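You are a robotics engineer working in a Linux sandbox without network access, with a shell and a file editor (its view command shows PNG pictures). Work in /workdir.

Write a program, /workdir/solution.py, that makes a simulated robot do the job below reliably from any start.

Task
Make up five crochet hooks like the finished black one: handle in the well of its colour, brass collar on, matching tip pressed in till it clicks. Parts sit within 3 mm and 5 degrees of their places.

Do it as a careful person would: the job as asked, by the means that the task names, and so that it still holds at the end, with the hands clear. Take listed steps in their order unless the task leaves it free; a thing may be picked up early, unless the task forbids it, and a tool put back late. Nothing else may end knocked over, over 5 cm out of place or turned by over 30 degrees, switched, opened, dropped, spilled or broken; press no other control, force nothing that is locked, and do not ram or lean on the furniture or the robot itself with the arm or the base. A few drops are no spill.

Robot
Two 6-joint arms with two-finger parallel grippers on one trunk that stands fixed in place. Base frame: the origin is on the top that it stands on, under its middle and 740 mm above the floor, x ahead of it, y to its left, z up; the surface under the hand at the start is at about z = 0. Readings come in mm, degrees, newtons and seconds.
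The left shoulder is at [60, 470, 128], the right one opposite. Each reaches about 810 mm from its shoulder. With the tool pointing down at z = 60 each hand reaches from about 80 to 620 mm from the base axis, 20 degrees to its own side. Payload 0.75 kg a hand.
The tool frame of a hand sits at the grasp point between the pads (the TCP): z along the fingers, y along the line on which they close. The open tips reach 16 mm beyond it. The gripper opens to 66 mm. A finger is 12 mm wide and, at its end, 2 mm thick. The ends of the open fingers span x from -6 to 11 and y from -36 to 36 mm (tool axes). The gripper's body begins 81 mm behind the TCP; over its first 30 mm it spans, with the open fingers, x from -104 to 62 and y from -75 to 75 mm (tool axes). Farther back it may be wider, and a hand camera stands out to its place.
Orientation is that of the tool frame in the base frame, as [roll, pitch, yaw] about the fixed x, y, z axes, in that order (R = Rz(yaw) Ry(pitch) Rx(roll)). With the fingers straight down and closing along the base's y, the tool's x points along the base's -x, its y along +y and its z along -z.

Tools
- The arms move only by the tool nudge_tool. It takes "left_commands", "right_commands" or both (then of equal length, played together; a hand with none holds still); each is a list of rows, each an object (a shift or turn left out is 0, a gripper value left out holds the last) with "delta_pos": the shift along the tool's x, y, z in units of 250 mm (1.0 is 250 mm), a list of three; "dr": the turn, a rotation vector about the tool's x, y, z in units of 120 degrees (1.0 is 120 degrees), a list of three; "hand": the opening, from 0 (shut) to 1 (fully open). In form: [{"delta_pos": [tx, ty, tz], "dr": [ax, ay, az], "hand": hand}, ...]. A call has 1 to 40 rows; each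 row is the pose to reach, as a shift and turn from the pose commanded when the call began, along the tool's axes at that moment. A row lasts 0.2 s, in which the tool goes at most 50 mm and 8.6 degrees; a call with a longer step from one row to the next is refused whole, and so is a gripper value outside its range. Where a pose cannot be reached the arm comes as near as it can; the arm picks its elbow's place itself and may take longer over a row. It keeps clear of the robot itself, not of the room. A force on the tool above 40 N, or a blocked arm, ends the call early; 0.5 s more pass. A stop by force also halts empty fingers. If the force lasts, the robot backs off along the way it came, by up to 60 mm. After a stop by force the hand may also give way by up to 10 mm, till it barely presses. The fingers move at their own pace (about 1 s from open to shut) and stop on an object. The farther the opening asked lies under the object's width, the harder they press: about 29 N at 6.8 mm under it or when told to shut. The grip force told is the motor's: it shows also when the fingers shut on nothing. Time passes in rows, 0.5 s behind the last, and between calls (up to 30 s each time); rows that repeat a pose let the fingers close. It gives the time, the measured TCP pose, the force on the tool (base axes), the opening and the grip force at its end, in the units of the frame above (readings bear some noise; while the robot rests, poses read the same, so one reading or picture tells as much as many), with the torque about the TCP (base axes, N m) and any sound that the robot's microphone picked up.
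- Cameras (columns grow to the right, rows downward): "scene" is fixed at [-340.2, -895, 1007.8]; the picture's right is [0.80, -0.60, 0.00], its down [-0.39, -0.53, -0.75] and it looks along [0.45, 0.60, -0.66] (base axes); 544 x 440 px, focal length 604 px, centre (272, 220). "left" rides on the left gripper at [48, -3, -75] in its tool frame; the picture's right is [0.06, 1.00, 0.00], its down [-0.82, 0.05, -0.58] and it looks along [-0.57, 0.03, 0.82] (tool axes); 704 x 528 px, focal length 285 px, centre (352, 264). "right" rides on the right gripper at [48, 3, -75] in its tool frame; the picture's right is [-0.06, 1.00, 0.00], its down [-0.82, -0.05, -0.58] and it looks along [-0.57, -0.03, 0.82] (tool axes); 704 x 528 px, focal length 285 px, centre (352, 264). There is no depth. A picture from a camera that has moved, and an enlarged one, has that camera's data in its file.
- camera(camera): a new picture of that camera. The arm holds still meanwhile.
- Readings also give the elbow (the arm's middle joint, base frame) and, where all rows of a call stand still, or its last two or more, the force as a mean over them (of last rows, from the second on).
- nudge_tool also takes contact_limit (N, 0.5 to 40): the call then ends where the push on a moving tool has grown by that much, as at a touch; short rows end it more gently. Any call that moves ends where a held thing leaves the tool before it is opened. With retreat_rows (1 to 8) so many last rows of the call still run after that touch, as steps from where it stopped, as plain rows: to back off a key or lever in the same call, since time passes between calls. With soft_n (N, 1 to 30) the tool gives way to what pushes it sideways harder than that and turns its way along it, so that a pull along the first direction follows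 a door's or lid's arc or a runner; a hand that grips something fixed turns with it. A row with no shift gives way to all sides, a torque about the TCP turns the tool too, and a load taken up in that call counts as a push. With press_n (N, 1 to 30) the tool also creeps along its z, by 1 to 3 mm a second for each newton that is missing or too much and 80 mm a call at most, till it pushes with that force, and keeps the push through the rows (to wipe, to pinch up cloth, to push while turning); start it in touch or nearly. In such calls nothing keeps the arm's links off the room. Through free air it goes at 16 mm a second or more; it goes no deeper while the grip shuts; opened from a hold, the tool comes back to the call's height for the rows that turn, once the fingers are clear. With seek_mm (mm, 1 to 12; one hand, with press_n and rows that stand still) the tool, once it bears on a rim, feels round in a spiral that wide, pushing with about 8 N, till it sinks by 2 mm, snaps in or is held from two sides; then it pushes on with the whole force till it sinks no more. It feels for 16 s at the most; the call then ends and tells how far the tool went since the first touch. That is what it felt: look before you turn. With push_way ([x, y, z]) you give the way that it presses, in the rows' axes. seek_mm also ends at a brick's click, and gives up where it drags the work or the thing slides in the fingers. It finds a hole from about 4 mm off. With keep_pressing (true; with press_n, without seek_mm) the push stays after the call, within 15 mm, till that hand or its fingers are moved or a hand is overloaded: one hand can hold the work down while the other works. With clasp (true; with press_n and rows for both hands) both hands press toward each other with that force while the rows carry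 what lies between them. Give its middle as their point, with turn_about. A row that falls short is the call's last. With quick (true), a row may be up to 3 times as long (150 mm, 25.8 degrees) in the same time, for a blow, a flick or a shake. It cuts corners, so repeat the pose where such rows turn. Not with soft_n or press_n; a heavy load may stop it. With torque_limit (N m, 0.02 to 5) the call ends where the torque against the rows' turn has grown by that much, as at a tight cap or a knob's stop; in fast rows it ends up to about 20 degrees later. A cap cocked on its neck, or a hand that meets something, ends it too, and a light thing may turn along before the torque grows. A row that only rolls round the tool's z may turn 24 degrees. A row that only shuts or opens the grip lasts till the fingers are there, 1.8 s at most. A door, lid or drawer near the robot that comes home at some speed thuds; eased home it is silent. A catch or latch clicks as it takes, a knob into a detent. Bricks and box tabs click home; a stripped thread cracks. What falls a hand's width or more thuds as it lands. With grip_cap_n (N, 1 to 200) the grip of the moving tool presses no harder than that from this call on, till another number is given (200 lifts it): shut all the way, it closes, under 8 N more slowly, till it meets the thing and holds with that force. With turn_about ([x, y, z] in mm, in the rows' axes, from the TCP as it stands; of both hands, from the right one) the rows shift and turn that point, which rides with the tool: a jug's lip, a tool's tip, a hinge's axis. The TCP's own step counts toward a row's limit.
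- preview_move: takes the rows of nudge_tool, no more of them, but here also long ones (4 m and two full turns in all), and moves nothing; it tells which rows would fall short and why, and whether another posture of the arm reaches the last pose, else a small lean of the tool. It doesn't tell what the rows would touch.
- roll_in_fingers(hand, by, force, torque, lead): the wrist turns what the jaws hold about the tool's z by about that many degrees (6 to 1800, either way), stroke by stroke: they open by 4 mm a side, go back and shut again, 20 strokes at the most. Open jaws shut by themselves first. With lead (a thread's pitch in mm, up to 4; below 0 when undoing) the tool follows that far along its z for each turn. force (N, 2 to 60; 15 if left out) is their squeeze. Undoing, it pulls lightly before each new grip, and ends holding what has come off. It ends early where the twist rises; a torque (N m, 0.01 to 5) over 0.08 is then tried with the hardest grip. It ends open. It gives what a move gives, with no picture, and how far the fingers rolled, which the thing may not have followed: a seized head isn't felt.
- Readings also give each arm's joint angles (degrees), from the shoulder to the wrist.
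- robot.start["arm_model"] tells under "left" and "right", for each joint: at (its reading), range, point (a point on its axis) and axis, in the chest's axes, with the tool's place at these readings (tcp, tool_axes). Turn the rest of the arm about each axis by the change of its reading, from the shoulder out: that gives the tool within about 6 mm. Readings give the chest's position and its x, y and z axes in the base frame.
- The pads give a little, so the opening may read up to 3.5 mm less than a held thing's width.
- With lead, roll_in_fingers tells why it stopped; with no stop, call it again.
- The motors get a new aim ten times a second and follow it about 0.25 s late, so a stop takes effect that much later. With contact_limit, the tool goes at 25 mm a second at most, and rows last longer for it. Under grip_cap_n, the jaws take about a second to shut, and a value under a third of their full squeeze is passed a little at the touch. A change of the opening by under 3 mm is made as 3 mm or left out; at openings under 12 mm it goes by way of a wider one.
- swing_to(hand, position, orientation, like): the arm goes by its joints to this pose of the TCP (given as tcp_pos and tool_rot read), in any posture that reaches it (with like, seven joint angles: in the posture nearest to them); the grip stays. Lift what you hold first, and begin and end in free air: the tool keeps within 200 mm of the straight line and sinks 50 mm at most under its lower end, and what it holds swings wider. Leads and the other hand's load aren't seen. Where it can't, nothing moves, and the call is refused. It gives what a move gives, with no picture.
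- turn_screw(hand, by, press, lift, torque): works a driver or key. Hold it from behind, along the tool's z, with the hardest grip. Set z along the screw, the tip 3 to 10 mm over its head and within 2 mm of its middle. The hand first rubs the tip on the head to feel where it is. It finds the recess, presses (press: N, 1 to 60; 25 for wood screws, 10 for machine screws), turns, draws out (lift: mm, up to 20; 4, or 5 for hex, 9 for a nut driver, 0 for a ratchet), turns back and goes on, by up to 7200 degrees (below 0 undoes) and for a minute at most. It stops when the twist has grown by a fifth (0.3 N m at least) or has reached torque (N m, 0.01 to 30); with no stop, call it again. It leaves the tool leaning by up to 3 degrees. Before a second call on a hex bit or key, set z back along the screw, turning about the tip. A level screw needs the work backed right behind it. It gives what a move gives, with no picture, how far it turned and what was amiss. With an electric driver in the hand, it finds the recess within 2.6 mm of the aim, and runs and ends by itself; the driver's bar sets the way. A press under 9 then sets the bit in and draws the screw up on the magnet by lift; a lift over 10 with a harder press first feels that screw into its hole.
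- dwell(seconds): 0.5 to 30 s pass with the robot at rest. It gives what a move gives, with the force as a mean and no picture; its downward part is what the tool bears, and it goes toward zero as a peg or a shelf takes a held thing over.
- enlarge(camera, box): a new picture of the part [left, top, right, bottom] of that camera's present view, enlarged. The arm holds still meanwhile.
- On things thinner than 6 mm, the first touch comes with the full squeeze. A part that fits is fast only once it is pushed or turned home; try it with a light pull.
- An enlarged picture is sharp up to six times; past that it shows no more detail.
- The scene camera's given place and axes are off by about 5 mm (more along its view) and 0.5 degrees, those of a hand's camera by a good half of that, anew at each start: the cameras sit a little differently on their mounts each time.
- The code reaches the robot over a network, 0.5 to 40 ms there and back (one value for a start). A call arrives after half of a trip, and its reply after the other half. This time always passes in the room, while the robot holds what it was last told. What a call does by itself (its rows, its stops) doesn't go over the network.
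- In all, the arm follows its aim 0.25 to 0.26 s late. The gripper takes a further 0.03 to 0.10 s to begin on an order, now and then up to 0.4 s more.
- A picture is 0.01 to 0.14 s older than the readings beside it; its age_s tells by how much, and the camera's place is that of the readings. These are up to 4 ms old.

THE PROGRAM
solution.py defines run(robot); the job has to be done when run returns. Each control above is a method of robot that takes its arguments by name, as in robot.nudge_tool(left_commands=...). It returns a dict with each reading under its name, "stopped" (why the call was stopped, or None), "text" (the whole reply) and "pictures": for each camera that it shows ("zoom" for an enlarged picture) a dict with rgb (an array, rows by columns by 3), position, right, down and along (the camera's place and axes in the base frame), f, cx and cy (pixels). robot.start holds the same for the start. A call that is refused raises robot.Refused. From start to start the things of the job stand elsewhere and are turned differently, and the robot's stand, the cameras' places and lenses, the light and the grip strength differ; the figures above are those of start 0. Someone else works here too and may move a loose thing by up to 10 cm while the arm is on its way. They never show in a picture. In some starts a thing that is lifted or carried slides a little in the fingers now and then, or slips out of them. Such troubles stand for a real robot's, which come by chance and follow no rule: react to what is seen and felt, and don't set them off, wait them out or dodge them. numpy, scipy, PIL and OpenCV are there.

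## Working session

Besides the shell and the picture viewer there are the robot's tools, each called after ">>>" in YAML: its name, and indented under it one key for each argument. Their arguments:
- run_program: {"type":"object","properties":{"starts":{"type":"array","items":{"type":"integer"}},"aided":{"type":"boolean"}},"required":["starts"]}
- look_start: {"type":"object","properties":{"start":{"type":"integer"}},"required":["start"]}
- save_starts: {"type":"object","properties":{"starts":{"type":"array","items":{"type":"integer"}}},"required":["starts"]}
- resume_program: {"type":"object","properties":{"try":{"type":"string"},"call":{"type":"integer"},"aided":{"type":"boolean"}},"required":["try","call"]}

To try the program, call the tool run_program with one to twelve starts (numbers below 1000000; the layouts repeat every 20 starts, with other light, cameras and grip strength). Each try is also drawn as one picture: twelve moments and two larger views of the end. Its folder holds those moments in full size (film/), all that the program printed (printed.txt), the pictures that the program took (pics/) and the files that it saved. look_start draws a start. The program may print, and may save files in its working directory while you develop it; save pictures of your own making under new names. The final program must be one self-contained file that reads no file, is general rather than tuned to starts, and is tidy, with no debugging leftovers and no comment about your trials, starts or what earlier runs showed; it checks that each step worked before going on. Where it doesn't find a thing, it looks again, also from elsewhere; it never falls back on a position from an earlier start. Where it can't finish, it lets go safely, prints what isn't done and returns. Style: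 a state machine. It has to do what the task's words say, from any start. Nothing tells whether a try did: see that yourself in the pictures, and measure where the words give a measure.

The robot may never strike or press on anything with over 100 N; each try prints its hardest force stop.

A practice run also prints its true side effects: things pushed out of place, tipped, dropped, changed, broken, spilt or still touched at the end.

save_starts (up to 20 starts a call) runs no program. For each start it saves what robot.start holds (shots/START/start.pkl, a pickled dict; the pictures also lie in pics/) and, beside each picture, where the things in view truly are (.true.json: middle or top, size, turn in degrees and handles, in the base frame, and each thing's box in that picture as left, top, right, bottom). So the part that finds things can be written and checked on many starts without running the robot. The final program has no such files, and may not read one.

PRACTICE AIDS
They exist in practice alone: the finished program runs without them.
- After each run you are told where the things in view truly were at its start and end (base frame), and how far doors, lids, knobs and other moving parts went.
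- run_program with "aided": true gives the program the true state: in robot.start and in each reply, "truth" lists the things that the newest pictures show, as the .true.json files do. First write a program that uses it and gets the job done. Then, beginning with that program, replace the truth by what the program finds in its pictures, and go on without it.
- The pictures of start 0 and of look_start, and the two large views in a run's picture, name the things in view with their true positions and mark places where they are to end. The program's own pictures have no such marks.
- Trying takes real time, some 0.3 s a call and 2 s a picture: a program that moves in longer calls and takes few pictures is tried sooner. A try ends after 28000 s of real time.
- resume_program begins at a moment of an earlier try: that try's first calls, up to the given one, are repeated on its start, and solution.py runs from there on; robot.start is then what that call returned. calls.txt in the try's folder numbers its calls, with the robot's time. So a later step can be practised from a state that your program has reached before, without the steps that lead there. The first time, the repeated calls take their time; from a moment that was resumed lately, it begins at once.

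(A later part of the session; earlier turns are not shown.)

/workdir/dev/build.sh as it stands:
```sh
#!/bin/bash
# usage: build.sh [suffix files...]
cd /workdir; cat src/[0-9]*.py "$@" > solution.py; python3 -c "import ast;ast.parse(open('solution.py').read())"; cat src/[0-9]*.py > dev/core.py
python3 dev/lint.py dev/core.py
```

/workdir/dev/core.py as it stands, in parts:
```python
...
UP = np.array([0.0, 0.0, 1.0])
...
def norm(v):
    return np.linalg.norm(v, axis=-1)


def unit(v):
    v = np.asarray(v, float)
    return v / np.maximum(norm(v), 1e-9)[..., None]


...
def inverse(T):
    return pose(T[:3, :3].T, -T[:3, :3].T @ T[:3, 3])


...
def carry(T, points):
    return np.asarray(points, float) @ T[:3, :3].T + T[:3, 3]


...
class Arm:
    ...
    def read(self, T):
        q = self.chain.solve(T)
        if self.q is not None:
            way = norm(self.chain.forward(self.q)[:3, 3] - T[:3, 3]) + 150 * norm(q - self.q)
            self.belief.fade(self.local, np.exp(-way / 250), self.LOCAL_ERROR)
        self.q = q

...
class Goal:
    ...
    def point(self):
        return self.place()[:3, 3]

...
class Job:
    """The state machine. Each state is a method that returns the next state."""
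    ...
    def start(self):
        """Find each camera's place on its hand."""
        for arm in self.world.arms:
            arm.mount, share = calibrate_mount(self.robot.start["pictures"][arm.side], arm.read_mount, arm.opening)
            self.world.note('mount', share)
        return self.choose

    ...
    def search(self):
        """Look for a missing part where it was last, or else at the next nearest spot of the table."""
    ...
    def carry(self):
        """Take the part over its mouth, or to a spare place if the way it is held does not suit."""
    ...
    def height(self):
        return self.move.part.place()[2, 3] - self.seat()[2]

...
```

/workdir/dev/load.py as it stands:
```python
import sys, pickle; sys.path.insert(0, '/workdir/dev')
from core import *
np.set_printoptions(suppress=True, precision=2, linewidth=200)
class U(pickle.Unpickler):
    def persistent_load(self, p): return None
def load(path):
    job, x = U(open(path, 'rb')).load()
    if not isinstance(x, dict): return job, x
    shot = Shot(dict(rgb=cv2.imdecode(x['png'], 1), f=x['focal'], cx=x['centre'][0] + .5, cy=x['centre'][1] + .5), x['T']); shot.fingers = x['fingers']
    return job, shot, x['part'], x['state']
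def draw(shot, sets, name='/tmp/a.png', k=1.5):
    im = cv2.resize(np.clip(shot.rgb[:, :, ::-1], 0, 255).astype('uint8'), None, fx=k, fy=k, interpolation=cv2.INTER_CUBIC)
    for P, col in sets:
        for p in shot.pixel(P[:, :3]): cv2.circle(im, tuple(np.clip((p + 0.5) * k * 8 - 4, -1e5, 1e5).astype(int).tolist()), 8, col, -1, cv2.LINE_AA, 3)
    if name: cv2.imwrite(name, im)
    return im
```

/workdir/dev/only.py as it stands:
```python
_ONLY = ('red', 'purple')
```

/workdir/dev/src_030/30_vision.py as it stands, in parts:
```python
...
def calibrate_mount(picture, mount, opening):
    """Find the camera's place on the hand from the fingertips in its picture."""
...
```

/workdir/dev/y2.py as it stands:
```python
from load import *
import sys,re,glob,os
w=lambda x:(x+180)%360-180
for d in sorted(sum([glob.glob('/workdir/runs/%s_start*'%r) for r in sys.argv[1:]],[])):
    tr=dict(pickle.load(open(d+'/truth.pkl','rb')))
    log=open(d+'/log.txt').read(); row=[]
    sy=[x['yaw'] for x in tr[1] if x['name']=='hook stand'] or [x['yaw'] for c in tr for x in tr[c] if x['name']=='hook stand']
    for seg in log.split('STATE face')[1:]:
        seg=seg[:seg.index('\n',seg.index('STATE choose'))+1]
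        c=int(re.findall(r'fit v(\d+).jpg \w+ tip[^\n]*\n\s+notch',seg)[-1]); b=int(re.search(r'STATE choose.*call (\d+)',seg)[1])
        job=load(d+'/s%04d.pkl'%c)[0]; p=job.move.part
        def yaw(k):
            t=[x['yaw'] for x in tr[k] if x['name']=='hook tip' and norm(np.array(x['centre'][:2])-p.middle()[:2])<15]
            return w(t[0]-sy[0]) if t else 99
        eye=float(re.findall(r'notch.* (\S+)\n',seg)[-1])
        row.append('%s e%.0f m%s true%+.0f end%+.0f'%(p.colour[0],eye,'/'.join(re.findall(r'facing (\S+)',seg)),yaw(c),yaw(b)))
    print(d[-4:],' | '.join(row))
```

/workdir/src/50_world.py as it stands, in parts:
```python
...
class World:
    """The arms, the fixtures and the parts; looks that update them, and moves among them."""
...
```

>>> run_program:
  starts: [2009,2010]
  aided: true

```text
start 2009: the program ran to its end; ended at 1148 s after 848 calls; force stops 0; side effects: none; picture: runs/034_start2009/film.png
truly, at the start (base frame, mm): hook stand middle [275.0, -146.0, 20.0], turned -138.0 degrees; hook handle middle [369.0, 163.0, 57.0], turned -99.0 degrees; brass collar middle [261.0, -369.0, 25.0], turned -90.0 degrees; hook handle middle [284.0, 207.0, 57.0], turned -99.0 degrees; brass collar middle [261.0, -417.0, 25.0], turned -90.0 degrees; hook handle middle [266.0, 88.0, 57.0], turned -99.0 degrees; brass collar middle [261.0, -465.0, 25.0], turned -90.0 degrees; hook handle middle [359.0, 104.0, 57.0], turned -99.0 degrees; brass collar middle [261.0, -513.0, 25.0], turned -90.0 degrees; hook handle middle [275.0, 148.0, 57.0], turned -99.0 degrees; brass collar middle [261.0, -561.0, 25.0], turned -90.0 degrees; hook tip middle [326.0, -465.0, 46.0], turned -90.0 degrees; hook tip middle [381.0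, -500.0, 46.0], turned -90.0 degrees; hook tip middle [326.0, -535.0, 46.0], turned -90.0 degrees; hook tip middle [326.0, -395.0, 46.0], turned -90.0 degrees; hook tip middle [381.0, -430.0, 46.0], turned -90.0 degrees
truly, at the end (base frame, mm): hook stand middle [276.0, -145.0, 20.0], turned -138.0 degrees; hook handle middle [373.0, -74.0, 62.0], turned -63.0 degrees; brass collar middle [337.0, -105.0, 107.0], turned -7.0 degrees; hook handle middle [337.0, -106.0, 62.0], turned -143.0 degrees; brass collar middle [373.0, -73.0, 107.0], turned -15.0 degrees; hook handle middle [302.0, -138.0, 62.0], turned -60.0 degrees; brass collar middle [301.0, -138.0, 107.0], turned -17.0 degrees; hook handle middle [266.0, -170.0, 62.0], turned 166.0 degrees; brass collar middle [266.0, -170.0, 107.0], turned -10.0 degrees; hook handle middle [230.0, -202.0, 62.0], turned 38.0 degrees; brass collar middle [230.0, -202.0, 107.0], turned -9.0 degrees; hook tip middle [373.0, -74.0, 140.0], turned -137.0 degrees; hook tip middle [338.0, -106.0, 140.0], turned -139.0 degrees; hook tip middle [302.0, -138.0, 140.0], turned -138.0 degrees; hook tip middle [267.0, -170.0, 140.0], turned -138.0 degrees; hook tip middle [231.0, -202.0, 140.0], turned -139.0 degrees
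SHOVED rack 64 ('approach', 'handle')
approach: the red handle is not where it was
approach: the red handle is not where it was
SHOVED stand 53 ('carry', 'handle')
line_up: the stand is not where it was
SHOVED stand 86 ('carry', 'collar')
line_up: the stand is not where it was
enter: the brass collar does not go in
SHOVED tray 78 ('approach', 'tip')
approach: the tip board is not where it was

start 2010: the program ran to its end; ended at 837 s after 636 calls; force stops 0; side effects: none; picture: runs/034_start2010/film.png
truly, at the start (base frame, mm): hook stand middle [305.0, -193.0, 20.0], turned 167.0 degrees; hook handle middle [315.0, 88.0, 57.0], turned -91.0 degrees; brass collar middle [211.0, -443.0, 25.0], turned -84.0 degrees; hook handle middle [225.0, 121.0, 57.0], turned -91.0 degrees; brass collar middle [216.0, -491.0, 25.0], turned -84.0 degrees; hook handle middle [223.0, 1.0, 57.0], turned -91.0 degrees; brass collar middle [221.0, -538.0, 25.0], turned -84.0 degrees; hook handle middle [313.0, 28.0, 57.0], turned -91.0 degrees; brass collar middle [226.0, -586.0, 25.0], turned -84.0 degrees; hook handle middle [224.0, 61.0, 57.0], turned -91.0 degrees; brass collar middle [231.0, -634.0, 25.0], turned -84.0 degrees; hook tip middle [286.0, -531.0, 46.0], turned -84.0 degrees; hook tip middle [344.0, -560.0, 46.0], turned -84.0 degrees; hook tip middle [293.0, -601.0, 46.0], turned -84.0 degrees; hook tip middle [278.0, -462.0, 46.0], turned -84.0 degrees; hook tip middle [337.0, -491.0, 46.0], turned -84.0 degrees
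truly, at the end (base frame, mm): hook stand middle [305.0, -193.0, 20.0], turned 167.0 degrees; hook handle middle [420.0, -231.0, 62.0], turned -83.0 degrees; brass collar middle [420.0, -230.0, 107.0], turned -6.0 degrees; hook handle middle [373.0, -220.0, 62.0], turned -86.0 degrees; brass collar middle [373.0, -220.0, 107.0], turned -35.0 degrees; hook handle middle [326.0, -210.0, 62.0], turned -108.0 degrees; brass collar middle [326.0, -210.0, 107.0], turned 13.0 degrees; hook handle middle [280.0, -199.0, 62.0], turned -93.0 degrees; brass collar middle [280.0, -199.0, 107.0], turned 8.0 degrees; hook handle middle [233.0, -189.0, 62.0], turned -36.0 degrees; brass collar middle [233.0, -189.0, 107.0], turned 10.0 degrees; hook tip middle [420.0, -231.0, 140.0], turned 168.0 degrees; hook tip middle [373.0, -220.0, 140.0], turned 168.0 degrees; hook tip middle [326.0, -210.0, 140.0], turned 167.0 degrees; hook tip middle [280.0, -199.0, 140.0], turned 165.0 degrees; hook tip middle [233.0, -189.0, 140.0], turned 165.0 degrees
SHOVED rack 59 ('approach', 'handle')
approach: the handle board is not where it was
SHOVED stand 49 ('carry', 'handle')
line_up: the stand is not where it was
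SHOVED stand 84 ('carry', 'collar')
line_up: the stand is not where it was
SHOVED tray 53 ('approach', 'tip')
approach: the tip board is not where it was
```

```bash
cd /workdir/dev; python3 sum.py 034; python3 sum.py 033 | head -1; d=../runs/034_start2009; n=$(grep -n "collar does not go in" $d/log.txt | cut -d: -f1); sed -n "$((n-125)),$((n+60))p" $d/log.txt | grep -vE "mv [rl]" | cut -c1-150
```

```text
start2009 r:gH{3,6} l:rHx0 <the red handle is not where it was> ? l:rHx0 <the red handle is not where it was> ? l:yH l:rH r:rHx2 <the stand is not where it was> r:bH r:pH r:bC r:bC <the stand is not where it was> r:bCx8 <the brass collar does not go in> r:bCx3 r:bC r:bCx3 r:pTx0 <the tip board is not where it was> r:pTs r:bTs r:gTs r:yTs r:rTs
start2010 ? r:gH{2,9} r:bHx0 <the handle board is not where it was> r:bH r:pH <the stand is not where it was> r:rH r:yH r:bC r:bC <the stand is not where it was> r:bC r:bC r:bC r:pTx0 <the tip board is not where it was> r:pTs r:bTs r:gTs r:yTs r:rTs
start2009 r:gH l:rHx0 <the red handle is not where it was> ? l:rH r:bH <the blue handle is not in its place> ? r:bH l:yH r:pH r:bC r:bC <cannot see the blue handle> r:bC r:bCx8 <the brass collar does not go in> r:bC r:bCx4 r:pTs r:bTs r:gTs r:yT{27deg}s <the yellow tip has moved in the fingers> r:rTs
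   fit v0391.jpg brass collar share 0.95 55 bias -0.04 [-0.02  0.01  0.03] [-0.09  0.05 -0.  ]
   held brass collar [ 2.31 -0.14  8.08] [ 0.02 -0.01 -1.  ]
   fit v0391.jpg green handle share 0.97 33 bias -0.35 [-0.63  0.04 -0.57] [-0.58 -0.25 -0.  ]
   fix right stand False False 0.85 0.31 [ 274.09 -146.71   -2.41]
   STATE enter ('right', 'brass collar') call 393
   left [-0.41 -0.11 14.12] enter 0 [-0.42 -0.98]
   left [ 0.9   1.49 11.4 ] enter 0 [-0.56 -1.22]
   left [ 1.15  1.47 11.42] enter 3 [-0.68 -1.14]
   STATE enter ('right', 'brass collar') call 399
   left [ 0.37  0.52 13.36] enter 0 [-0.06 -0.42]
   left [ 0.28  0.34 11.39] enter 0 [ 0.18 -0.18]
   left [ 0.39  0.21 11.31] enter 3 [ 0.17 -0.09]
   STATE line_up ('right', 'brass collar') call 408
   fix right stand False False 0.87 0.33 [ 274.07 -146.72   -2.41]
   fit v0410.jpg brass collar share 0.93 56 bias -0.0 [ 0.05 -0.   -0.11] [0.02 0.17 0.  ]
   held brass collar [ 2.35 -0.14  7.97] [ 0.02 -0.01 -1.  ]
   fit v0410.jpg green handle share 0.97 35 bias -0.34 [-0.43  0.21 -0.53] [-0.52 -0.22 -0.  ]
   fix right stand False False 0.86 0.44 [ 274.11 -146.77   -2.41]
   fit v0414.jpg brass collar share 0.96 55 bias -0.0 [-0.   -0.    0.02] [-0.06 -0.03 -0.  ]
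   held brass collar [ 2.35 -0.15  7.99] [ 0.02 -0.01 -1.  ]
   fit v0414.jpg green handle share 0.94 33 bias -0.3 [-0.36  0.33 -0.56] [-0.29 -0.33 -0.  ]
   fix right stand False False 0.85 0.23 [ 274.11 -146.72   -2.41]
   STATE enter ('right', 'brass collar') call 416
   left [-0.11 -0.01 12.83] enter 0 [-1.26 -1.72]
   left [-0.26 -0.48 11.26] enter 3 [-1.1  -1.49]
   STATE enter ('right', 'brass collar') call 421
   left [ 0.6   2.41 12.99] enter 0 [-0.68 -1.53]
   left [-0.15  0.5  11.4 ] enter 3 [-0.4  -0.87]
   STATE line_up ('right', 'brass collar') call 429
   fix right stand False False 0.88 0.55 [ 274.08 -146.74   -2.41]
   fit v0431.jpg brass collar share 0.91 55 bias -0.03 [ 0.01  0.01 -0.03] [-0.05 -0.01 -0.  ]
   held brass collar [ 2.36 -0.14  7.96] [ 0.02 -0.01 -1.  ]
   fit v0431.jpg green handle share 0.95 39 bias -0.44 [-0.33  0.3  -0.52] [-0.28 -0.22  0.  ]
   fix right stand False False 0.85 0.86 [ 274.15 -146.76   -2.41]
   fit v0435.jpg brass collar share 0.93 56 bias -0.02 [-0.04 -0.    0.09] [-0.05 -0.02 -0.  ]
   held brass collar [ 2.32 -0.14  8.05] [ 0.02 -0.01 -1.  ]
   fit v0435.jpg green handle share 0.97 30 bias -0.48 [-0.5   0.41 -0.73] [-0.28 -0.19 -0.  ]
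   fix right stand False False 0.85 0.79 [ 274.08 -146.67   -2.41]
   STATE enter ('right', 'brass collar') call 437
   left [-0.32  0.34 11.91] enter 0 [-0.72 -1.3 ]
   left [ 0.74  0.23 11.34] enter 3 [-0.95 -1.24]
   STATE enter ('right', 'brass collar') call 445
   left [ 0.16 -0.26 14.58] enter 0 [-0.72 -0.71]
   left [ 0.38  0.43 11.33] enter 0 [-0.48 -0.36]
   left [ 1.45  0.23 11.36] enter 3 [-0.69 -0.3 ]
   STATE line_up ('right', 'brass collar') call 449
   fix right stand False False 0.88 0.23 [ 274.17 -146.79   -2.41]
   fit v0451.jpg brass collar share 0.95 56 bias -0.04 [ 0.01 -0.01 -0.06] [ 0.1  -0.05  0.  ]
   held brass collar [ 2.34 -0.15  7.99] [ 0.02 -0.01 -1.  ]
   fit v0451.jpg green handle share 0.97 37 bias -0.27 [-0.25  0.2  -0.49] [-0.61 -0.18 -0.  ]
   fix right stand False False 0.84 0.41 [ 274.2  -146.8    -2.41]
   fit v0454.jpg brass collar share 0.93 55 bias -0.04 [-0.01  0.01  0.02] [-0.03  0.01 -0.  ]
   held brass collar [ 2.33 -0.14  8.01] [ 0.02 -0.01 -1.  ]
   fit v0454.jpg green handle share 1.0 34 bias -0.21 [-0.13  0.21 -0.53] [-0.71 -0.2  -0.  ]
   fix right stand False False 0.82 0.75 [ 274.18 -146.75   -2.42]
   STATE enter ('right', 'brass collar') call 456
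   left [-0.24  0.6  13.7 ] enter 0 [-0.66 -0.99]
   left [ 0.75  2.26 11.09] enter 0 [-0.74 -1.12]
   left [-0.02  0.86 10.93] enter 3 [-0.48 -0.87]
   STATE enter ('right', 'brass collar') call 461
   left [-0.52 -0.6  13.7 ] enter 0 [0.12 0.23]
   left [-0.18 -0.57 11.04] enter 0 [0.28 0.46]
   left [-0.72 -1.25 10.88] enter 3 [0.44 0.69]
   TROUBLE the brass collar does not go in
   STATE recover ('right', 'brass collar') call 469
   fix right stand False False 0.91 0.22 [ 274.14 -146.69   -2.42]
   fit v0473.jpg brass collar share 0.95 56 bias -0.04 [-0.01 -0.    0.02] [0.11 0.06 0.  ]
   held brass collar [ 2.32 -0.14  8.03] [ 0.02 -0.01 -1.  ]
   STATE carry ('right', 'brass collar') call 473
   travel right 676.75 [30.23 39.69]
   STATE line_up ('right', 'brass collar') call 475
   fix right tip board False False 1.0 1.03 [ 312.73 -466.87    1.57]
   fit v0477.jpg brass collar share 0.96 55 bias 0.04 [-0.14 -0.02  0.31] [-0.03 -0.12 -0.  ]
   held brass collar [ 2.18 -0.16  8.34] [ 0.02 -0.01 -1.  ]
   fix right tip board False False 1.0 0.08 [ 312.48 -466.83    1.57]
   fit v0480.jpg brass collar share 0.96 55 bias 0.03 [ 0.1   0.01 -0.27] [0.05 0.08 0.  ]
   held brass collar [ 2.28 -0.15  8.07] [ 0.02 -0.01 -1.  ]
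   fix right tip board False False 1.0 0.21 [ 312.49 -466.82    1.57]
   STATE insert ('right', 'brass collar') call 482
   left [-0.55  0.11  5.05] 0 [0.37 0.02]
   left [ 0.68 -0.42  2.15] 0 [0.37 0.  ]
   left [-0.33 -0.3   0.7 ] 0 [ 0.76 -0.13]
   STATE release ('right', 'brass collar') call 485
   STATE check ('right', 'brass collar') call 488
   fix right tip board False False 1.0 0.28 [ 312.51 -466.84    1.57]
   fit v0490.jpg brass collar share 0.78 79 bias 0.13 [-1.04  0.11  0.15] [-0.03 -0.35  0.  ]
   STATE choose ('right', 'brass collar') call 490
   plan right brass collar green 0.33 [ 0.  0. -1.]
   STATE approach ('right', 'brass collar') call 490
   travel right 77.83 [17.81 35.92]
   fix right tip board False False 1.0 1.4 [ 312.49 -466.79    1.57]
   fit v0492.jpg brass collar share 0.95 44 bias 0.06 [-0.32  0.1   0.27] [ 0.3  -0.74  0.  ]
   fix right tip board False False 1.0 1.33 [ 312.63 -466.77    1.57]
   fit v0494.jpg brass collar share 0.88 77 bias 0.04 [ 0.71 -0.02  0.16] [ 0.01 -0.51 -0.  ]
   fix right tip board False False 0.96 0.65 [ 312.51 -466.82    1.57]
   fit v0496.jpg brass collar share 0.78 77 bias 0.08 [0.03 0.16 0.21] [-0.1  -0.45 -0.  ]
   STATE take ('right', 'brass collar') call 497
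   fix right tip board False False 1.0 0.92 [ 312.48 -466.85    1.57]
   fit v0501.jpg brass collar share 0.96 53 bias 0.03 [ 0.04 -0.17 -0.89] [-0.14 -0.18 -0.  ]
   held brass collar [ 2.93 -0.17  9.83] [ 0.01 -0.   -1.  ]
   STATE carry ('right', 'brass collar') call 501
   travel right 678.34 [26.64 36.57]
   STATE line_up ('right', 'brass collar') call 503
   fix right stand False False 0.88 1.02 [ 274.15 -146.73   -2.42]
   fit v0505.jpg brass collar share 0.92 53 bias -0.01 [ 0.08  0.03 -0.21] [-0.08  0.01 -0.  ]
   held brass collar [ 3.01 -0.15  9.61] [ 0.01 -0.   -1.  ]
```

```bash
cd /workdir/dev; sed -i "s/^_PHASES = .*/_PHASES = ('carry',)/" drop.py; ./build.sh dev/dbg.py dev/drop.py; rm -rf ../runs/031* ../runs/033*
```

```text
(no output)
```

>>> run_program:
  starts: [2011,2012,2013,2014]
  aided: true

```text
start 2011: the program ran to its end; ended at 1253 s after 897 calls; force stops 0; side effects: none; picture: runs/035_start2011/film.png
truly, at the start (base frame, mm): hook stand middle [360.0, -91.0, 20.0], turned 148.0 degrees; hook handle middle [381.0, 194.0, 57.0], turned -94.0 degrees; brass collar middle [265.0, -338.0, 25.0], turned -96.0 degrees; hook handle middle [294.0, 231.0, 57.0], turned -94.0 degrees; brass collar middle [260.0, -386.0, 25.0], turned -96.0 degrees; hook handle middle [285.0, 111.0, 57.0], turned -94.0 degrees; brass collar middle [255.0, -434.0, 25.0], turned -96.0 degrees; hook handle middle [377.0, 134.0, 57.0], turned -94.0 degrees; brass collar middle [251.0, -482.0, 25.0], turned -96.0 degrees; hook handle middle [289.0, 171.0, 57.0], turned -94.0 degrees; brass collar middle [246.0, -529.0, 25.0], turned -96.0 degrees; hook tip middle [320.0, -441.0, 46.0], turned -96.0 degrees; hook tip middle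 [371.0, -481.0, 46.0], turned -96.0 degrees; hook tip middle [313.0, -510.0, 46.0], turned -96.0 degrees; hook tip middle [327.0, -371.0, 46.0], turned -96.0 degrees; hook tip middle [378.0, -412.0, 46.0], turned -96.0 degrees
truly, at the end (base frame, mm): hook stand middle [360.0, -91.0, 20.0], turned 148.0 degrees; hook handle middle [456.0, -164.0, 62.0], turned -101.0 degrees; brass collar middle [457.0, -164.0, 107.0], turned -79.0 degrees; hook handle middle [415.0, -139.0, 62.0], turned -134.0 degrees; brass collar middle [415.0, -138.0, 107.0], turned -39.0 degrees; hook handle middle [375.0, -113.0, 62.0], turned -107.0 degrees; brass collar middle [375.0, -113.0, 107.0], turned -61.0 degrees; hook handle middle [741.0, 140.0, 6.0], turned 0.0 degrees; brass collar middle [292.0, -63.0, 107.0], turned -111.0 degrees; hook handle middle [292.0, -63.0, 62.0], turned -104.0 degrees; brass collar middle [244.0, -529.0, 25.0], turned -96.0 degrees; hook tip middle [457.0, -163.0, 140.0], turned 147.0 degrees; hook tip middle [415.0, -139.0, 140.0], turned 149.0 degrees; hook tip middle [374.0, -113.0, 140.0], turned 149.0 degrees; hook tip middle [326.0, -371.0, 46.0], turned -96.0 degrees; hook tip middle [292.0, -63.0, 140.0], turned 149.0 degrees
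DROPPED blue handle carry [378. 127. 110.]
carry: the arm was stopped on its way
cannot find the blue handle
approach: the red handle is not where it was
enter: the brass collar does not go in
DROPPED brass collar carry [ 295. -357.  108.]
carry: the arm was stopped on its way
DROPPED yellow tip carry [ 433. -181.  183.]
carry: the arm was stopped on its way
not done: the handle of the blue hook
not done: the collar of the blue hook
not done: the tip of the blue hook

start 2012: the program ran to its end; ended at 1138 s after 817 calls; force stops 0; side effects: none; picture: runs/035_start2012/film.png
truly, at the start (base frame, mm): hook stand middle [317.0, -115.0, 20.0], turned -95.0 degrees; hook handle middle [360.0, 190.0, 57.0], turned -96.0 degrees; brass collar middle [275.0, -318.0, 25.0], turned -90.0 degrees; hook handle middle [273.0, 229.0, 57.0], turned -96.0 degrees; brass collar middle [275.0, -366.0, 25.0], turned -90.0 degrees; hook handle middle [261.0, 109.0, 57.0], turned -96.0 degrees; brass collar middle [274.0, -414.0, 25.0], turned -90.0 degrees; hook handle middle [354.0, 130.0, 57.0], turned -96.0 degrees; brass collar middle [274.0, -462.0, 25.0], turned -90.0 degrees; hook handle middle [267.0, 169.0, 57.0], turned -96.0 degrees; brass collar middle [274.0, -510.0, 25.0], turned -90.0 degrees; hook tip middle [339.0, -415.0, 46.0], turned -90.0 degrees; hook tip middle [394.0, -450.0, 46.0], turned -90.0 degrees; hook tip middle [339.0, -485.0, 46.0], turned -90.0 degrees; hook tip middle [340.0, -345.0, 46.0], turned -90.0 degrees; hook tip middle [395.0, -380.0, 46.0], turned -90.0 degrees
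truly, at the end (base frame, mm): hook stand middle [317.0, -115.0, 20.0], turned -95.0 degrees; hook handle middle [339.0, 3.0, 62.0], turned 175.0 degrees; brass collar middle [331.0, -92.0, 107.0], turned 28.0 degrees; hook handle middle [335.0, -45.0, 62.0], turned -86.0 degrees; brass collar middle [335.0, -45.0, 107.0], turned -90.0 degrees; hook handle middle [331.0, -93.0, 62.0], turned -154.0 degrees; brass collar middle [326.0, -141.0, 107.0], turned -104.0 degrees; hook handle middle [327.0, -140.0, 62.0], turned -155.0 degrees; brass collar middle [322.0, -189.0, 107.0], turned -40.0 degrees; hook handle middle [322.0, -188.0, 62.0], turned 117.0 degrees; brass collar middle [339.0, 3.0, 107.0], turned -90.0 degrees; hook tip middle [340.0, 4.0, 140.0], turned -93.0 degrees; hook tip middle [335.0, -45.0, 140.0], turned -95.0 degrees; hook tip middle [331.0, -92.0, 140.0], turned -96.0 degrees; hook tip middle [327.0, -140.0, 140.0], turned -95.0 degrees; hook tip middle [323.0, -188.0, 140.0], turned -94.0 degrees
DROPPED red handle carry [364. 180. 230.]
carry: the arm was stopped on its way
DROPPED brass collar carry [ 276. -323.  191.]
carry: the arm was stopped on its way
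DROPPED green tip carry [ 337. -103.  257.]
carry: the arm was stopped on its way
lay_down: had to lay the green tip down

start 2013: the program ran to its end; ended at 1176 s after 841 calls; force stops 0; side effects: none; picture: runs/035_start2013/film.png
truly, at the start (base frame, mm): hook stand middle [270.0, -129.0, 20.0], turned -128.0 degrees; hook handle middle [394.0, 206.0, 57.0], turned -91.0 degrees; brass collar middle [263.0, -335.0, 25.0], turned -86.0 degrees; hook handle middle [304.0, 238.0, 57.0], turned -91.0 degrees; brass collar middle [267.0, -383.0, 25.0], turned -86.0 degrees; hook handle middle [302.0, 118.0, 57.0], turned -91.0 degrees; brass collar middle [270.0, -431.0, 25.0], turned -86.0 degrees; hook handle middle [393.0, 146.0, 57.0], turned -91.0 degrees; brass collar middle [274.0, -479.0, 25.0], turned -86.0 degrees; hook handle middle [303.0, 178.0, 57.0], turned -91.0 degrees; brass collar middle [278.0, -527.0, 25.0], turned -86.0 degrees; hook tip middle [335.0, -426.0, 46.0], turned -86.0 degrees; hook tip middle [393.0, -457.0, 46.0], turned -86.0 degrees; hook tip middle [341.0, -496.0, 46.0], turned -86.0 degrees; hook tip middle [330.0, -356.0, 46.0], turned -86.0 degrees; hook tip middle [387.0, -387.0, 46.0], turned -86.0 degrees
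truly, at the end (base frame, mm): hook stand middle [270.0, -129.0, 20.0], turned -129.0 degrees; hook handle middle [354.0, -43.0, 62.0], turned 83.0 degrees; brass collar middle [324.0, -81.0, 107.0], turned 13.0 degrees; hook handle middle [324.0, -81.0, 62.0], turned -162.0 degrees; brass collar middle [354.0, -44.0, 107.0], turned -7.0 degrees; hook handle middle [294.0, -118.0, 62.0], turned -49.0 degrees; brass collar middle [294.0, -118.0, 107.0], turned 14.0 degrees; hook handle middle [264.0, -156.0, 62.0], turned -162.0 degrees; brass collar middle [264.0, -155.0, 107.0], turned 20.0 degrees; hook handle middle [234.0, -193.0, 62.0], turned 61.0 degrees; hook tip middle [355.0, -43.0, 140.0], turned -127.0 degrees; hook tip middle [324.0, -81.0, 140.0], turned -129.0 degrees; hook tip middle [294.0, -118.0, 140.0], turned -128.0 degrees; hook tip middle [264.0, -156.0, 140.0], turned -128.0 degrees; hook tip middle [234.0, -193.0, 140.0], turned -129.0 degrees; hook tip board middle [322.0, -427.0, 10.0], turned -86.0 degrees
DROPPED red handle carry [404. 205. 155.]
carry: the arm was stopped on its way
lay_down: had to lay the red handle down
DROPPED brass collar carry [ 306. -138.  162.]
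carry: the arm was stopped on its way
DROPPED purple tip carry [ 364. -312.  111.]
carry: the arm was stopped on its way

start 2014: the program ran to its end; ended at 1110 s after 835 calls; force stops 0; side effects: none; picture: runs/035_start2014/film.png
truly, at the start (base frame, mm): hook stand middle [327.0, -84.0, 20.0], turned 26.0 degrees; hook handle middle [386.0, 202.0, 57.0], turned -88.0 degrees; brass collar middle [268.0, -306.0, 25.0], turned -94.0 degrees; hook handle middle [295.0, 228.0, 57.0], turned -88.0 degrees; brass collar middle [265.0, -354.0, 25.0], turned -94.0 degrees; hook handle middle [299.0, 108.0, 57.0], turned -88.0 degrees; brass collar middle [263.0, -402.0, 25.0], turned -94.0 degrees; hook handle middle [388.0, 142.0, 57.0], turned -88.0 degrees; brass collar middle [260.0, -450.0, 25.0], turned -94.0 degrees; hook handle middle [297.0, 168.0, 57.0], turned -88.0 degrees; brass collar middle [257.0, -498.0, 25.0], turned -94.0 degrees; hook tip middle [327.0, -406.0, 46.0], turned -94.0 degrees; hook tip middle [380.0, -444.0, 46.0], turned -94.0 degrees; hook tip middle [323.0, -476.0, 46.0], turned -94.0 degrees; hook tip middle [332.0, -336.0, 46.0], turned -94.0 degrees; hook tip middle [384.0, -374.0, 46.0], turned -94.0 degrees
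truly, at the end (base frame, mm): hook stand middle [327.0, -84.0, 20.0], turned 26.0 degrees; hook handle middle [214.0, -126.0, 62.0], turned 104.0 degrees; brass collar middle [214.0, -127.0, 107.0], turned -10.0 degrees; hook handle middle [257.0, -105.0, 62.0], turned -139.0 degrees; brass collar middle [300.0, -84.0, 107.0], turned -21.0 degrees; hook handle middle [300.0, -84.0, 62.0], turned -89.0 degrees; brass collar middle [257.0, -105.0, 107.0], turned 1.0 degrees; hook handle middle [343.0, -62.0, 62.0], turned -120.0 degrees; brass collar middle [343.0, -62.0, 107.0], turned -7.0 degrees; hook handle middle [386.0, -41.0, 62.0], turned -74.0 degrees; brass collar middle [386.0, -41.0, 107.0], turned -26.0 degrees; hook tip middle [214.0, -126.0, 140.0], turned 25.0 degrees; hook tip middle [257.0, -105.0, 140.0], turned 25.0 degrees; hook tip middle [300.0, -84.0, 140.0], turned 25.0 degrees; hook tip middle [343.0, -62.0, 140.0], turned 27.0 degrees; hook tip middle [386.0, -41.0, 140.0], turned 27.0 degrees
DROPPED red handle carry [318.   2. 139.]
carry: the arm was stopped on its way
DROPPED brass collar carry [ 283. -438.   93.]
carry: the arm was stopped on its way
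line_up: the brass collar has moved in the fingers
line_up: the brass collar has moved in the fingers
DROPPED green tip carry [ 331. -125.  194.]
carry: the arm was stopped on its way
line_up: the green tip has moved in the fingers
line_up: the green tip has moved in the fingers
```

```bash
cd /workdir/dev; python3 sum.py 035; ls ../runs/035_start2013/film | tail -5; d=../runs/035_start2011; grep -B7 -A3 "red handle is not where" $d/log.txt | cut -c1-170; grep "found red handle" $d/log.txt | cut -c1-120; python3 - <<'E'
import cv2
im=cv2.imread('/workdir/runs/035_start2013/film.png'); cv2.imwrite('/tmp/a.png',im[600:])
E
```

```text
start2011 r:gH l:bHx0 <the arm was stopped on its way> ? ? ? ? ? ? ? ? ? ? ? ? ? ? ? ? ? ? ? ? ? ? ? l:rHx0 <the red handle is not where it was> ? l:pH r:pH l:rH r:rH l:yH r:yH r:bCx8 <the brass collar does not go in> r:bC r:bC r:bCx0 <the arm was stopped on its way> ? r:bC r:bC r:pTs r:gTs r:yTx0 <the arm was stopped on its way> ? r:yTx2{136deg}s r:rTs
start2012 l:rHx0! <the arm was stopped on its way> ? l:rH l:yH r:gH r:bH r:pH r:bCx4 r:bC r:bCx0! <the arm was stopped on its way> ? r:bC r:bC r:bCx4 r:pTx2s r:bTs r:gTx0 <the arm was stopped on its way> ? r:gTx0{160deg} <had to lay the green tip down> ? r:gT{172deg} r:gTs r:yTs r:rTs
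start2013 l:rHx0 <the arm was stopped on its way> ? l:rHx0{28,11} <had to lay the red handle down> ? l:rH l:yH r:gH l:bH l:pH r:pH r:bCx2 r:bC r:bCx0! <the arm was stopped on its way> ? r:bC r:bCx2 r:bCx7 r:pTx0 <the arm was stopped on its way> ? r:pT{-57deg} r:pTs r:bTs r:gTs r:yTs r:rTs
start2014 l:bH l:gH l:rHx0 <the arm was stopped on its way> ? l:rH l:yH l:pH r:bC r:bCx0 <the arm was stopped on its way> ? r:bC r:bC r:bCx3 <the brass collar has moved in the fingers> r:bCx8 <the brass collar has moved in the fingers> r:pTs r:bTs r:gTx0! <the arm was stopped on its way> ? r:gT{94deg}{8deg}{4,12} <the green tip has moved in the fingers> r:gT{-22deg}s <the green tip has moved in the fingers> r:yTs r:rTs
07_548s.png
08_754s.png
09_882s.png
10_1034s.png
11_1176s.png
   travel right 276.07 [73. 73.]
    mv r t 304.8 n 16 at [ 330.26 -516.68  268.43] lag [ 0.02 -0.26  1.13 -0.01 -0.19  0.37] F [-9.1 -0.2 -6. ] w 65.6 0.1   
   travel left 433.96 [73.   43.39]
    mv l t 309.4 n 20 at [388.35 188.84 157.29] lag [ 0.04  0.08  1.01  0.01  0.05 -0.07] F [-11.5  11.   -3.7] w 35.0 0.1   
   fix left handle board False False 1.0 3.47 [340.07 164.85   1.49]
   fit v0211.jpg red handle share 0.07 54 bias -0.52 [-0.6  -0.89  0.  ] [-0.49  0.33  0.  ]
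   fit v0211.jpg red handle share 0.31 54 bias -0.29 [-0.72 -0.43 -0.03] [-0.9  -0.07  0.  ]
   TROUBLE the red handle is not where it was
   STATE recover ('left', 'red handle') call 211
    mv l t 312.0 n 9 at [388.86 187.2  187.09] lag [ 0.02  2.34  0.6   0.02  0.04 -0.14] F [-2.3  2.  -8. ] w 35.0 0.1   
   STATE choose None call 212
   found red handle [381.49 201.27  57.  ] [0.01 0.   1.  ] [1.55]
   found red handle [387.2  203.35  55.41] [0.01 0.29 0.96] [2.42, 2.52, 2.23, 1.95, 2.48, 2.41, 2.21, 1.86, 2.41, 2.36,
```

View /tmp/a.png

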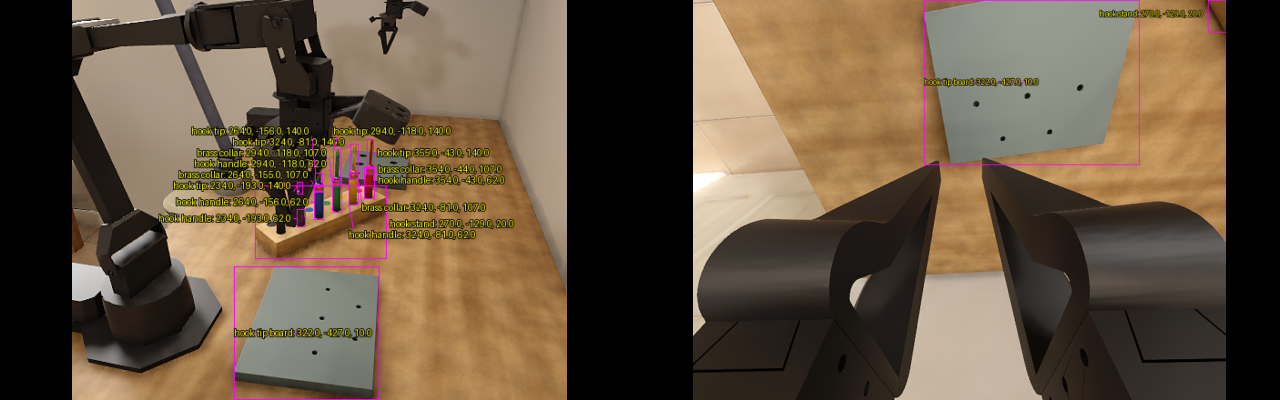

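```bash
cd /workdir/dev; cat > ce.py <<'E'
from load import *
import sys,re,glob
rows=[]
num=lambda s:np.array(s.split(),float)
for d in sorted(sum([glob.glob('/workdir/runs/%s_start*'%r) for r in sys.argv[1:]],[])):
    log=open(d+'/log.txt').read()
    for seg in log.split('STATE approach')[1:]:
        if 'collar' not in seg[:40] or 'STATE enter' not in seg: continue
        side=seg[:40].split("'")[1]
        c=int(re.search(r'STATE carry.*call (\d+)',seg)[1]); job,_=load(d+'/j%04d.pkl'%c)
        g=job.move.goal
        if not g.colour: continue
        out=unit((g.point()-job.move.arm.chain.shoulder)*[1,1,0]); B=np.array([out,np.cross(UP,out)])[:,:2]
        dist=norm((g.point()-job.move.arm.chain.shoulder)[:2])
        att=[]
        for a in seg.split('STATE enter')[1:]:
            nxt=re.search(r'STATE (\w+)',a); body=a[:nxt.start()] if nxt else a
            L=[num(x) for x in re.findall(r'left \[(.*?)\] enter',body)]
            ok=bool(nxt) and nxt[1]=='insert'
            first=next((l for l in L if l[2]<11.9),L[-1])
            att.append((ok,B@L[0][:2],B@first[:2],L[0][2]))
        hs=re.findall(r'fit v\S+ \w+ handle share (\S+) (\d+) bias (\S+) \[(.*?)\]',seg)
        rows.append((d[-4:],g.colour,dist,att))
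        if len(att)>=4: print(d[-4:],c,side[0],g.colour,'dist %.0f'%dist,'nfit',len(hs),' '.join(('OK' if o else '')+'(%.1f,%.1f)'%tuple(f) for o,s,f,h in att))
A=[(o,*s,*f,h,k,r[2]) for r in rows for k,(o,s,f,h) in enumerate(r[3])]; A=np.array(A,float)
print(len(rows),len(A),'success',A[:,0].mean(),'by try',[round(A[A[:,6]==k,0].mean(),2) for k in range(6)])
print('start sd',A[:,1:3].std(0),'contact mean',A[:,3:5].mean(0),'sd',A[:,3:5].std(0),'ok mean',A[A[:,0]>0,3:5].mean(0),A[A[:,0]>0,3:5].std(0))
r=norm(A[:,3:5])
for lo,hi in((0,.3),(.3,.6),(.6,.9),(.9,1.3),(1.3,2),(2,9)): m=(r>=lo)&(r<hi); print(lo,hi,m.sum(),A[m,0].mean().round(2))
for lo in range(200,600,80): m=(A[:,7]>=lo)&(A[:,7]<lo+80); print('dist',lo,m.sum(),A[m,0].mean().round(2) if m.any() else '',A[m,3:5].mean(0),A[m,3:5].std(0))
E
python3 ce.py 032 034 035 2>&1 | grep -v Warn | cut -c1-220
```

```text
2007 486 r green dist 452 nfit 6 (0.1,0.4) (0.7,0.0) (-0.6,-0.0) (0.9,0.3) OK(-1.1,0.6)
2007 583 r red dist 494 nfit 6 (0.1,0.4) (0.8,1.6) (-0.0,0.0) (1.2,0.1) OK(-0.4,0.3)
2009 383 r green dist 408 nfit 8 (1.7,0.1) (0.4,-0.0) (-0.5,-0.1) (0.3,0.4) (0.6,-0.5) (0.6,-0.1) (2.3,0.7) (-0.6,-0.2)
2011 441 r purple dist 468 nfit 8 (0.3,0.1) (0.1,-0.3) (-0.3,-0.3) (1.1,-0.3) (0.2,1.1) (0.6,0.2) (0.7,0.9) (-0.9,0.1)
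2012 242 r purple dist 385 nfit 4 (-0.2,-0.0) (0.6,-0.8) (-0.1,-0.1) OK(-0.2,-0.8)
2012 420 r red dist 549 nfit 4 (-0.0,-0.3) (1.1,-0.6) (-0.4,0.2) OK(0.1,0.1)
2013 478 r red dist 523 nfit 8 (0.1,-0.1) (0.3,-0.1) (0.0,-0.0) (0.7,0.2) (-0.5,0.2) (-0.3,-1.3) OK(1.8,0.8)
2014 420 r red dist 381 nfit 8 (-0.1,-0.5) (1.3,0.1) (0.5,-0.8) (0.3,-0.1) (-0.3,0.0) (-0.2,-0.9) (0.6,0.4) OK(-1.1,0.6)
50 103 success 0.46601941747572817 by try [np.float64(0.68), np.float64(0.25), np.float64(0.33), np.float64(0.25), np.float64(0.33), np.float64(0.0)]
start sd [0.49 0.42] contact mean [0.06 0.01] sd [0.68 0.47] ok mean [-0.18  0.02] [0.62 0.45]
0 0.3 20 0.5
0.3 0.6 38 0.53
0.6 0.9 16 0.5
0.9 1.3 19 0.37
1.3 2 9 0.33
2 9 1 0.0
dist 200 2 1.0 [-0.13 -0.07] [0.36 0.38]
dist 280 10 0.8 [-0.29 -0.11] [0.82 0.34]
dist 360 45 0.44 [ 0.07 -0.03] [0.67 0.45]
dist 440 34 0.44 [0.11 0.13] [0.64 0.49]
dist 520 12 0.25 [ 0.18 -0.1 ] [0.68 0.48]
```

```bash
cd /workdir/dev; cat > weak.py <<'E'

# ---- dev: the first pressing of each tip is too weak
_sink0 = Job.sink
def _weak(self, step, aside, push):
    if self.move.part.kind == 'tip' and self.move.part.pressings <= 1 and self.height() < 6.5: return False
    return _sink0(self, step, aside, push)
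Job.sink = _weak
E
./build.sh dev/dbg.py dev/only.py dev/weak.py; rm -rf ../runs/032* ../runs/034*
```

```text
(no output)
```

>>> run_program:
  starts: [2015,2016]
  aided: true

```text
start 2015: the program ran to its end; ended at 381 s after 285 calls; force stops 0; side effects: none; picture: runs/036_start2015/film.png
truly, at the start (base frame, mm): hook stand middle [293.0, -60.0, 20.0], turned 2.0 degrees; hook handle middle [385.0, 201.0, 57.0], turned -95.0 degrees; brass collar middle [268.0, -314.0, 25.0], turned -90.0 degrees; hook handle middle [298.0, 239.0, 57.0], turned -95.0 degrees; brass collar middle [268.0, -362.0, 25.0], turned -90.0 degrees; hook handle middle [288.0, 119.0, 57.0], turned -95.0 degrees; brass collar middle [267.0, -410.0, 25.0], turned -90.0 degrees; hook handle middle [380.0, 142.0, 57.0], turned -95.0 degrees; brass collar middle [267.0, -458.0, 25.0], turned -90.0 degrees; hook handle middle [293.0, 179.0, 57.0], turned -95.0 degrees; brass collar middle [266.0, -506.0, 25.0], turned -90.0 degrees; hook tip middle [332.0, -411.0, 46.0], turned -90.0 degrees; hook tip middle [387.0, -446.0, 46.0], turned -90.0 degrees; hook tip middle [332.0, -481.0, 46.0], turned -90.0 degrees; hook tip middle [333.0, -341.0, 46.0], turned -90.0 degrees; hook tip middle [388.0, -376.0, 46.0], turned -90.0 degrees
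truly, at the end (base frame, mm): hook stand middle [293.0, -60.0, 20.0], turned 2.0 degrees; hook handle middle [172.0, -51.0, 62.0], turned -124.0 degrees; brass collar middle [172.0, -51.0, 107.0], turned -59.0 degrees; hook handle middle [298.0, 239.0, 57.0], turned -95.0 degrees; brass collar middle [268.0, -362.0, 25.0], turned -90.0 degrees; hook handle middle [288.0, 119.0, 57.0], turned -95.0 degrees; brass collar middle [267.0, -410.0, 25.0], turned -90.0 degrees; hook handle middle [380.0, 142.0, 57.0], turned -95.0 degrees; brass collar middle [364.0, -46.0, 107.0], turned -39.0 degrees; hook handle middle [365.0, -46.0, 62.0], turned -78.0 degrees; brass collar middle [266.0, -506.0, 25.0], turned -90.0 degrees; hook tip middle [173.0, -51.0, 140.0], turned 2.0 degrees; hook tip middle [387.0, -446.0, 46.0], turned -90.0 degrees; hook tip middle [332.0, -481.0, 46.0], turned -90.0 degrees; hook tip middle [333.0, -341.0, 46.0], turned -90.0 degrees; hook tip middle [365.0, -46.0, 140.0], turned 4.0 degrees
check: the purple tip has not snapped in
check: the red tip has not snapped in

start 2016: the program ran to its end; ended at 399 s after 311 calls; force stops 0; side effects: none; picture: runs/036_start2016/film.png
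truly, at the start (base frame, mm): hook stand middle [329.0, -80.0, 20.0], turned -169.0 degrees; hook handle middle [377.0, 200.0, 57.0], turned -80.0 degrees; brass collar middle [261.0, -311.0, 25.0], turned -91.0 degrees; hook handle middle [283.0, 213.0, 57.0], turned -80.0 degrees; brass collar middle [260.0, -359.0, 25.0], turned -91.0 degrees; hook handle middle [305.0, 95.0, 57.0], turned -80.0 degrees; brass collar middle [259.0, -407.0, 25.0], turned -91.0 degrees; hook handle middle [388.0, 141.0, 57.0], turned -80.0 degrees; brass collar middle [259.0, -455.0, 25.0], turned -91.0 degrees; hook handle middle [294.0, 154.0, 57.0], turned -80.0 degrees; brass collar middle [258.0, -503.0, 25.0], turned -91.0 degrees; hook tip middle [324.0, -408.0, 46.0], turned -91.0 degrees; hook tip middle [379.0, -444.0, 46.0], turned -91.0 degrees; hook tip middle [323.0, -478.0, 46.0], turned -91.0 degrees; hook tip middle [325.0, -338.0, 46.0], turned -91.0 degrees; hook tip middle [380.0, -374.0, 46.0], turned -91.0 degrees
truly, at the end (base frame, mm): hook stand middle [329.0, -80.0, 20.0], turned -169.0 degrees; hook handle middle [449.0, -68.0, 62.0], turned -55.0 degrees; brass collar middle [448.0, -68.0, 107.0], turned -12.0 degrees; brass collar middle [259.0, -360.0, 25.0], turned -91.0 degrees; brass collar middle [258.0, -408.0, 25.0], turned -91.0 degrees; hook handle middle [388.0, 141.0, 57.0], turned -80.0 degrees; brass collar middle [261.0, -106.0, 107.0], turned -23.0 degrees; hook handle middle [261.0, -106.0, 62.0], turned -87.0 degrees; brass collar middle [257.0, -504.0, 25.0], turned -91.0 degrees; hook tip middle [450.0, -67.0, 140.0], turned -169.0 degrees; hook tip middle [378.0, -444.0, 46.0], turned -91.0 degrees; hook tip middle [322.0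, -478.0, 46.0], turned -91.0 degrees; hook tip middle [324.0, -338.0, 46.0], turned -91.0 degrees; hook tip middle [261.0, -106.0, 140.0], turned -166.0 degrees; hook tip board middle [313.0, -408.0, 10.0], turned -91.0 degrees; handle board middle [338.0, 162.0, 10.0], turned -80.0 degrees
check: the purple tip has not snapped in
check: the red tip has not snapped in
```

```bash
cd /workdir/dev; python3 sum.py 036; python3 y2.py 036; grep -n "note" core.py | cut -c1-150; awk 'length>120{c++} END{print c" lines over 120"}' core.py; awk 'length>120{print FILENAME":"FNR": "length}' ../src/*.py; cat lint.py; python3 -m pyflakes --version
```

```text
start2015 l:rH l:pH r:bC r:bC r:pT <the purple tip has not snapped in> r:pTx0s r:rT~~~ <the red tip has not snapped in> r:rTx0s~
start2016 l:pH l:rH r:bCx3 r:bC r:pT <the purple tip has not snapped in> r:pTx0s{2,2} r:rT <the red tip has not snapped in> r:rTx0s
2015 p e-109 m0.41 true+1 end+2 | r e-84 m0.91 true+0 end+0
2016 p e44 m-2.01/-0.1 true+3 end+3 | r e51 m-5.36/0.34 true+0 end+0
925:                self.note('fix', arm.side, fixture.name, loose, wide, share, surprise, guess)
935:    def note(self, *a):
969:        self.note('fit', shot, part, edges, offset, good, change)
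1049:            self.note('found', part, part.middle(), part.place()[:3, 2], [round(float(r[0]), 2) for r in results])
1098:        self.note('notch', tip, turn / DEG, score.max(), rival, eye / DEG)
1171:        self.note('travel', arm.side, best, room)
1239:                self.world.note('STATE', state.__name__, self.move and (self.move.arm.side, str(self.move.part)))
1243:                self.world.note('TROUBLE', trouble)
1253:            self.world.note('mount', share)
1320:                self.world.note('plan', move.arm.side, move.part, move.goal.colour, move.cost, move.grasp[:3, 2])
1411:            self.world.note('left', part.place()[:3, 3] - self.seat(), 'enter', push, part.place()[:2, 2] / DEG)
1435:            self.world.note('left', part.place()[:3, 3] - self.seat(), push, part.place()[:2, 2] / DEG)
1449:            self.world.note('pressed', push, part.place()[:3, 3] - self.seat(), part.place()[:2, 2] / DEG, arm.heard)
1459:            self.world.note('facing', turn / DEG, part.place()[:2, 2] / DEG)
1758:        world.note('held', part, carry(part.local, part.hold * UP), part.local[:3, 2])
6 lines over 120
../src/30_vision.py:132: 124
../src/50_world.py:175: 121
../src/50_world.py:185: 124
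../src/50_world.py:354: 121
../src/60_job.py:385: 126
../src/60_job.py:394: 124
import ast, sys, builtins, numpy as np, cv2, itertools
src = open(sys.argv[1]).read(); tree = ast.parse(src)
known = set()
for o in (np, np.ndarray, np.linalg, cv2, itertools, list, dict, str, set, float): known |= set(dir(o))
known |= set('start Refused nudge_tool camera enlarge swing_to dwell preview_move equations __name__'.split())
names = set(dir(builtins)); defs = set(); used = set()
for n in ast.walk(tree):
    if isinstance(n, (ast.FunctionDef, ast.ClassDef)): known.add(n.name); names.add(n.name); defs.add(n.name)
    if isinstance(n, ast.Attribute) and isinstance(n.ctx, ast.Store): known.add(n.attr); defs.add(n.attr)
    if isinstance(n, ast.Name) and isinstance(n.ctx, ast.Store): known.add(n.id); names.add(n.id)
    if isinstance(n, ast.arg): names.add(n.arg)
    if isinstance(n, ast.alias): names.add(n.asname or n.name)
    if isinstance(n, ast.ExceptHandler) and n.name: names.add(n.name)
for n in ast.walk(tree):
    if isinstance(n, ast.Attribute) and isinstance(n.ctx, ast.Load):
        used.add(n.attr)
        if n.attr not in known: print('ATTR', n.lineno, n.attr)
    if isinstance(n, ast.Name) and isinstance(n.ctx, ast.Load):
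        used.add(n.id)
        if n.id not in names: print('NAME', n.lineno, n.id)
un = sorted(d for d in defs - used if not d.startswith('__'))
if un: print('unused:', *un)
import symtable
top = symtable.symtable(src, 'x', 'exec'); glob = {s.get_name() for s in top.get_symbols() if s.is_assigned() or s.is_imported() or s.is_namespace()} | set(dir(builtins))
def walk(t):
    for s in t.get_symbols():
        if s.is_global() and s.is_referenced() and s.get_name() not in glob: print('GLOBAL', t.get_name(), s.get_name())
    for c in t.get_children(): walk(c)
walk(top)
python3.13: No module named pyflakes
```

```bash
cd /workdir/dev; cp -r ../src src_036; grep -h " mount " ../runs/*/log.txt | sort -k2 -n | head -3; python3 - <<'E'
from load import *
import glob
S=[]
for f in sorted(glob.glob('/workdir/shots/*/start.pkl')):
    st=pickle.load(open(f,'rb'))
    class R: start=st
    w=World(R)
    for a in w.arms:
        m,s=calibrate_mount(st['pictures'][a.side],a.read_mount,a.opening); d=inverse(a.read_mount)@m
        S.append((s,norm(d[:3,3])))
S=np.array(S); print(len(S),np.percentile(S[:,0],[0,5,50]),np.percentile(S[:,1],[50,95,100]))
E
sed -n 132p ../src/30_vision.py; sed -n '175p;185p;354p' ../src/50_world.py; sed -n '385p;394p' ../src/60_job.py
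```

```text
   mount 0.75
   mount 0.91
   mount 0.98
40 [0.94 0.95 1.  ] [ 3.67  8.26 10.56]
        step = np.nan_to_num(tone[:, :-8] + tone[:, 1:-7] + tone[:, 2:-6] - tone[:, 8:] - tone[:, 7:-1] - tone[:, 6:-2]) / 3
        return len(points) > 0 and shot.shows(points, part.colour, 0.12 if part.kind == "collar" else 0.22).mean() > 0.55
                + [pose(spin(2, turn) @ spin(1, lean * DEG), top * UP) @ pose(p=-depth * UP) for depth, lean, turn in leans]
            return length + 40 + 60 * np.maximum(need - gap, 0).max() + 2000 * (gap.min() < min(3, *room) - 1), gap.min()
        balls = np.vstack([other.balls(other.place()) for other in self.world.parts() if other.holder not in self.world.arms])
                for part in {"handle": [world.handles[colour]], "collar": world.collars, "tip": [world.tips[colour]]}[kind]:
```

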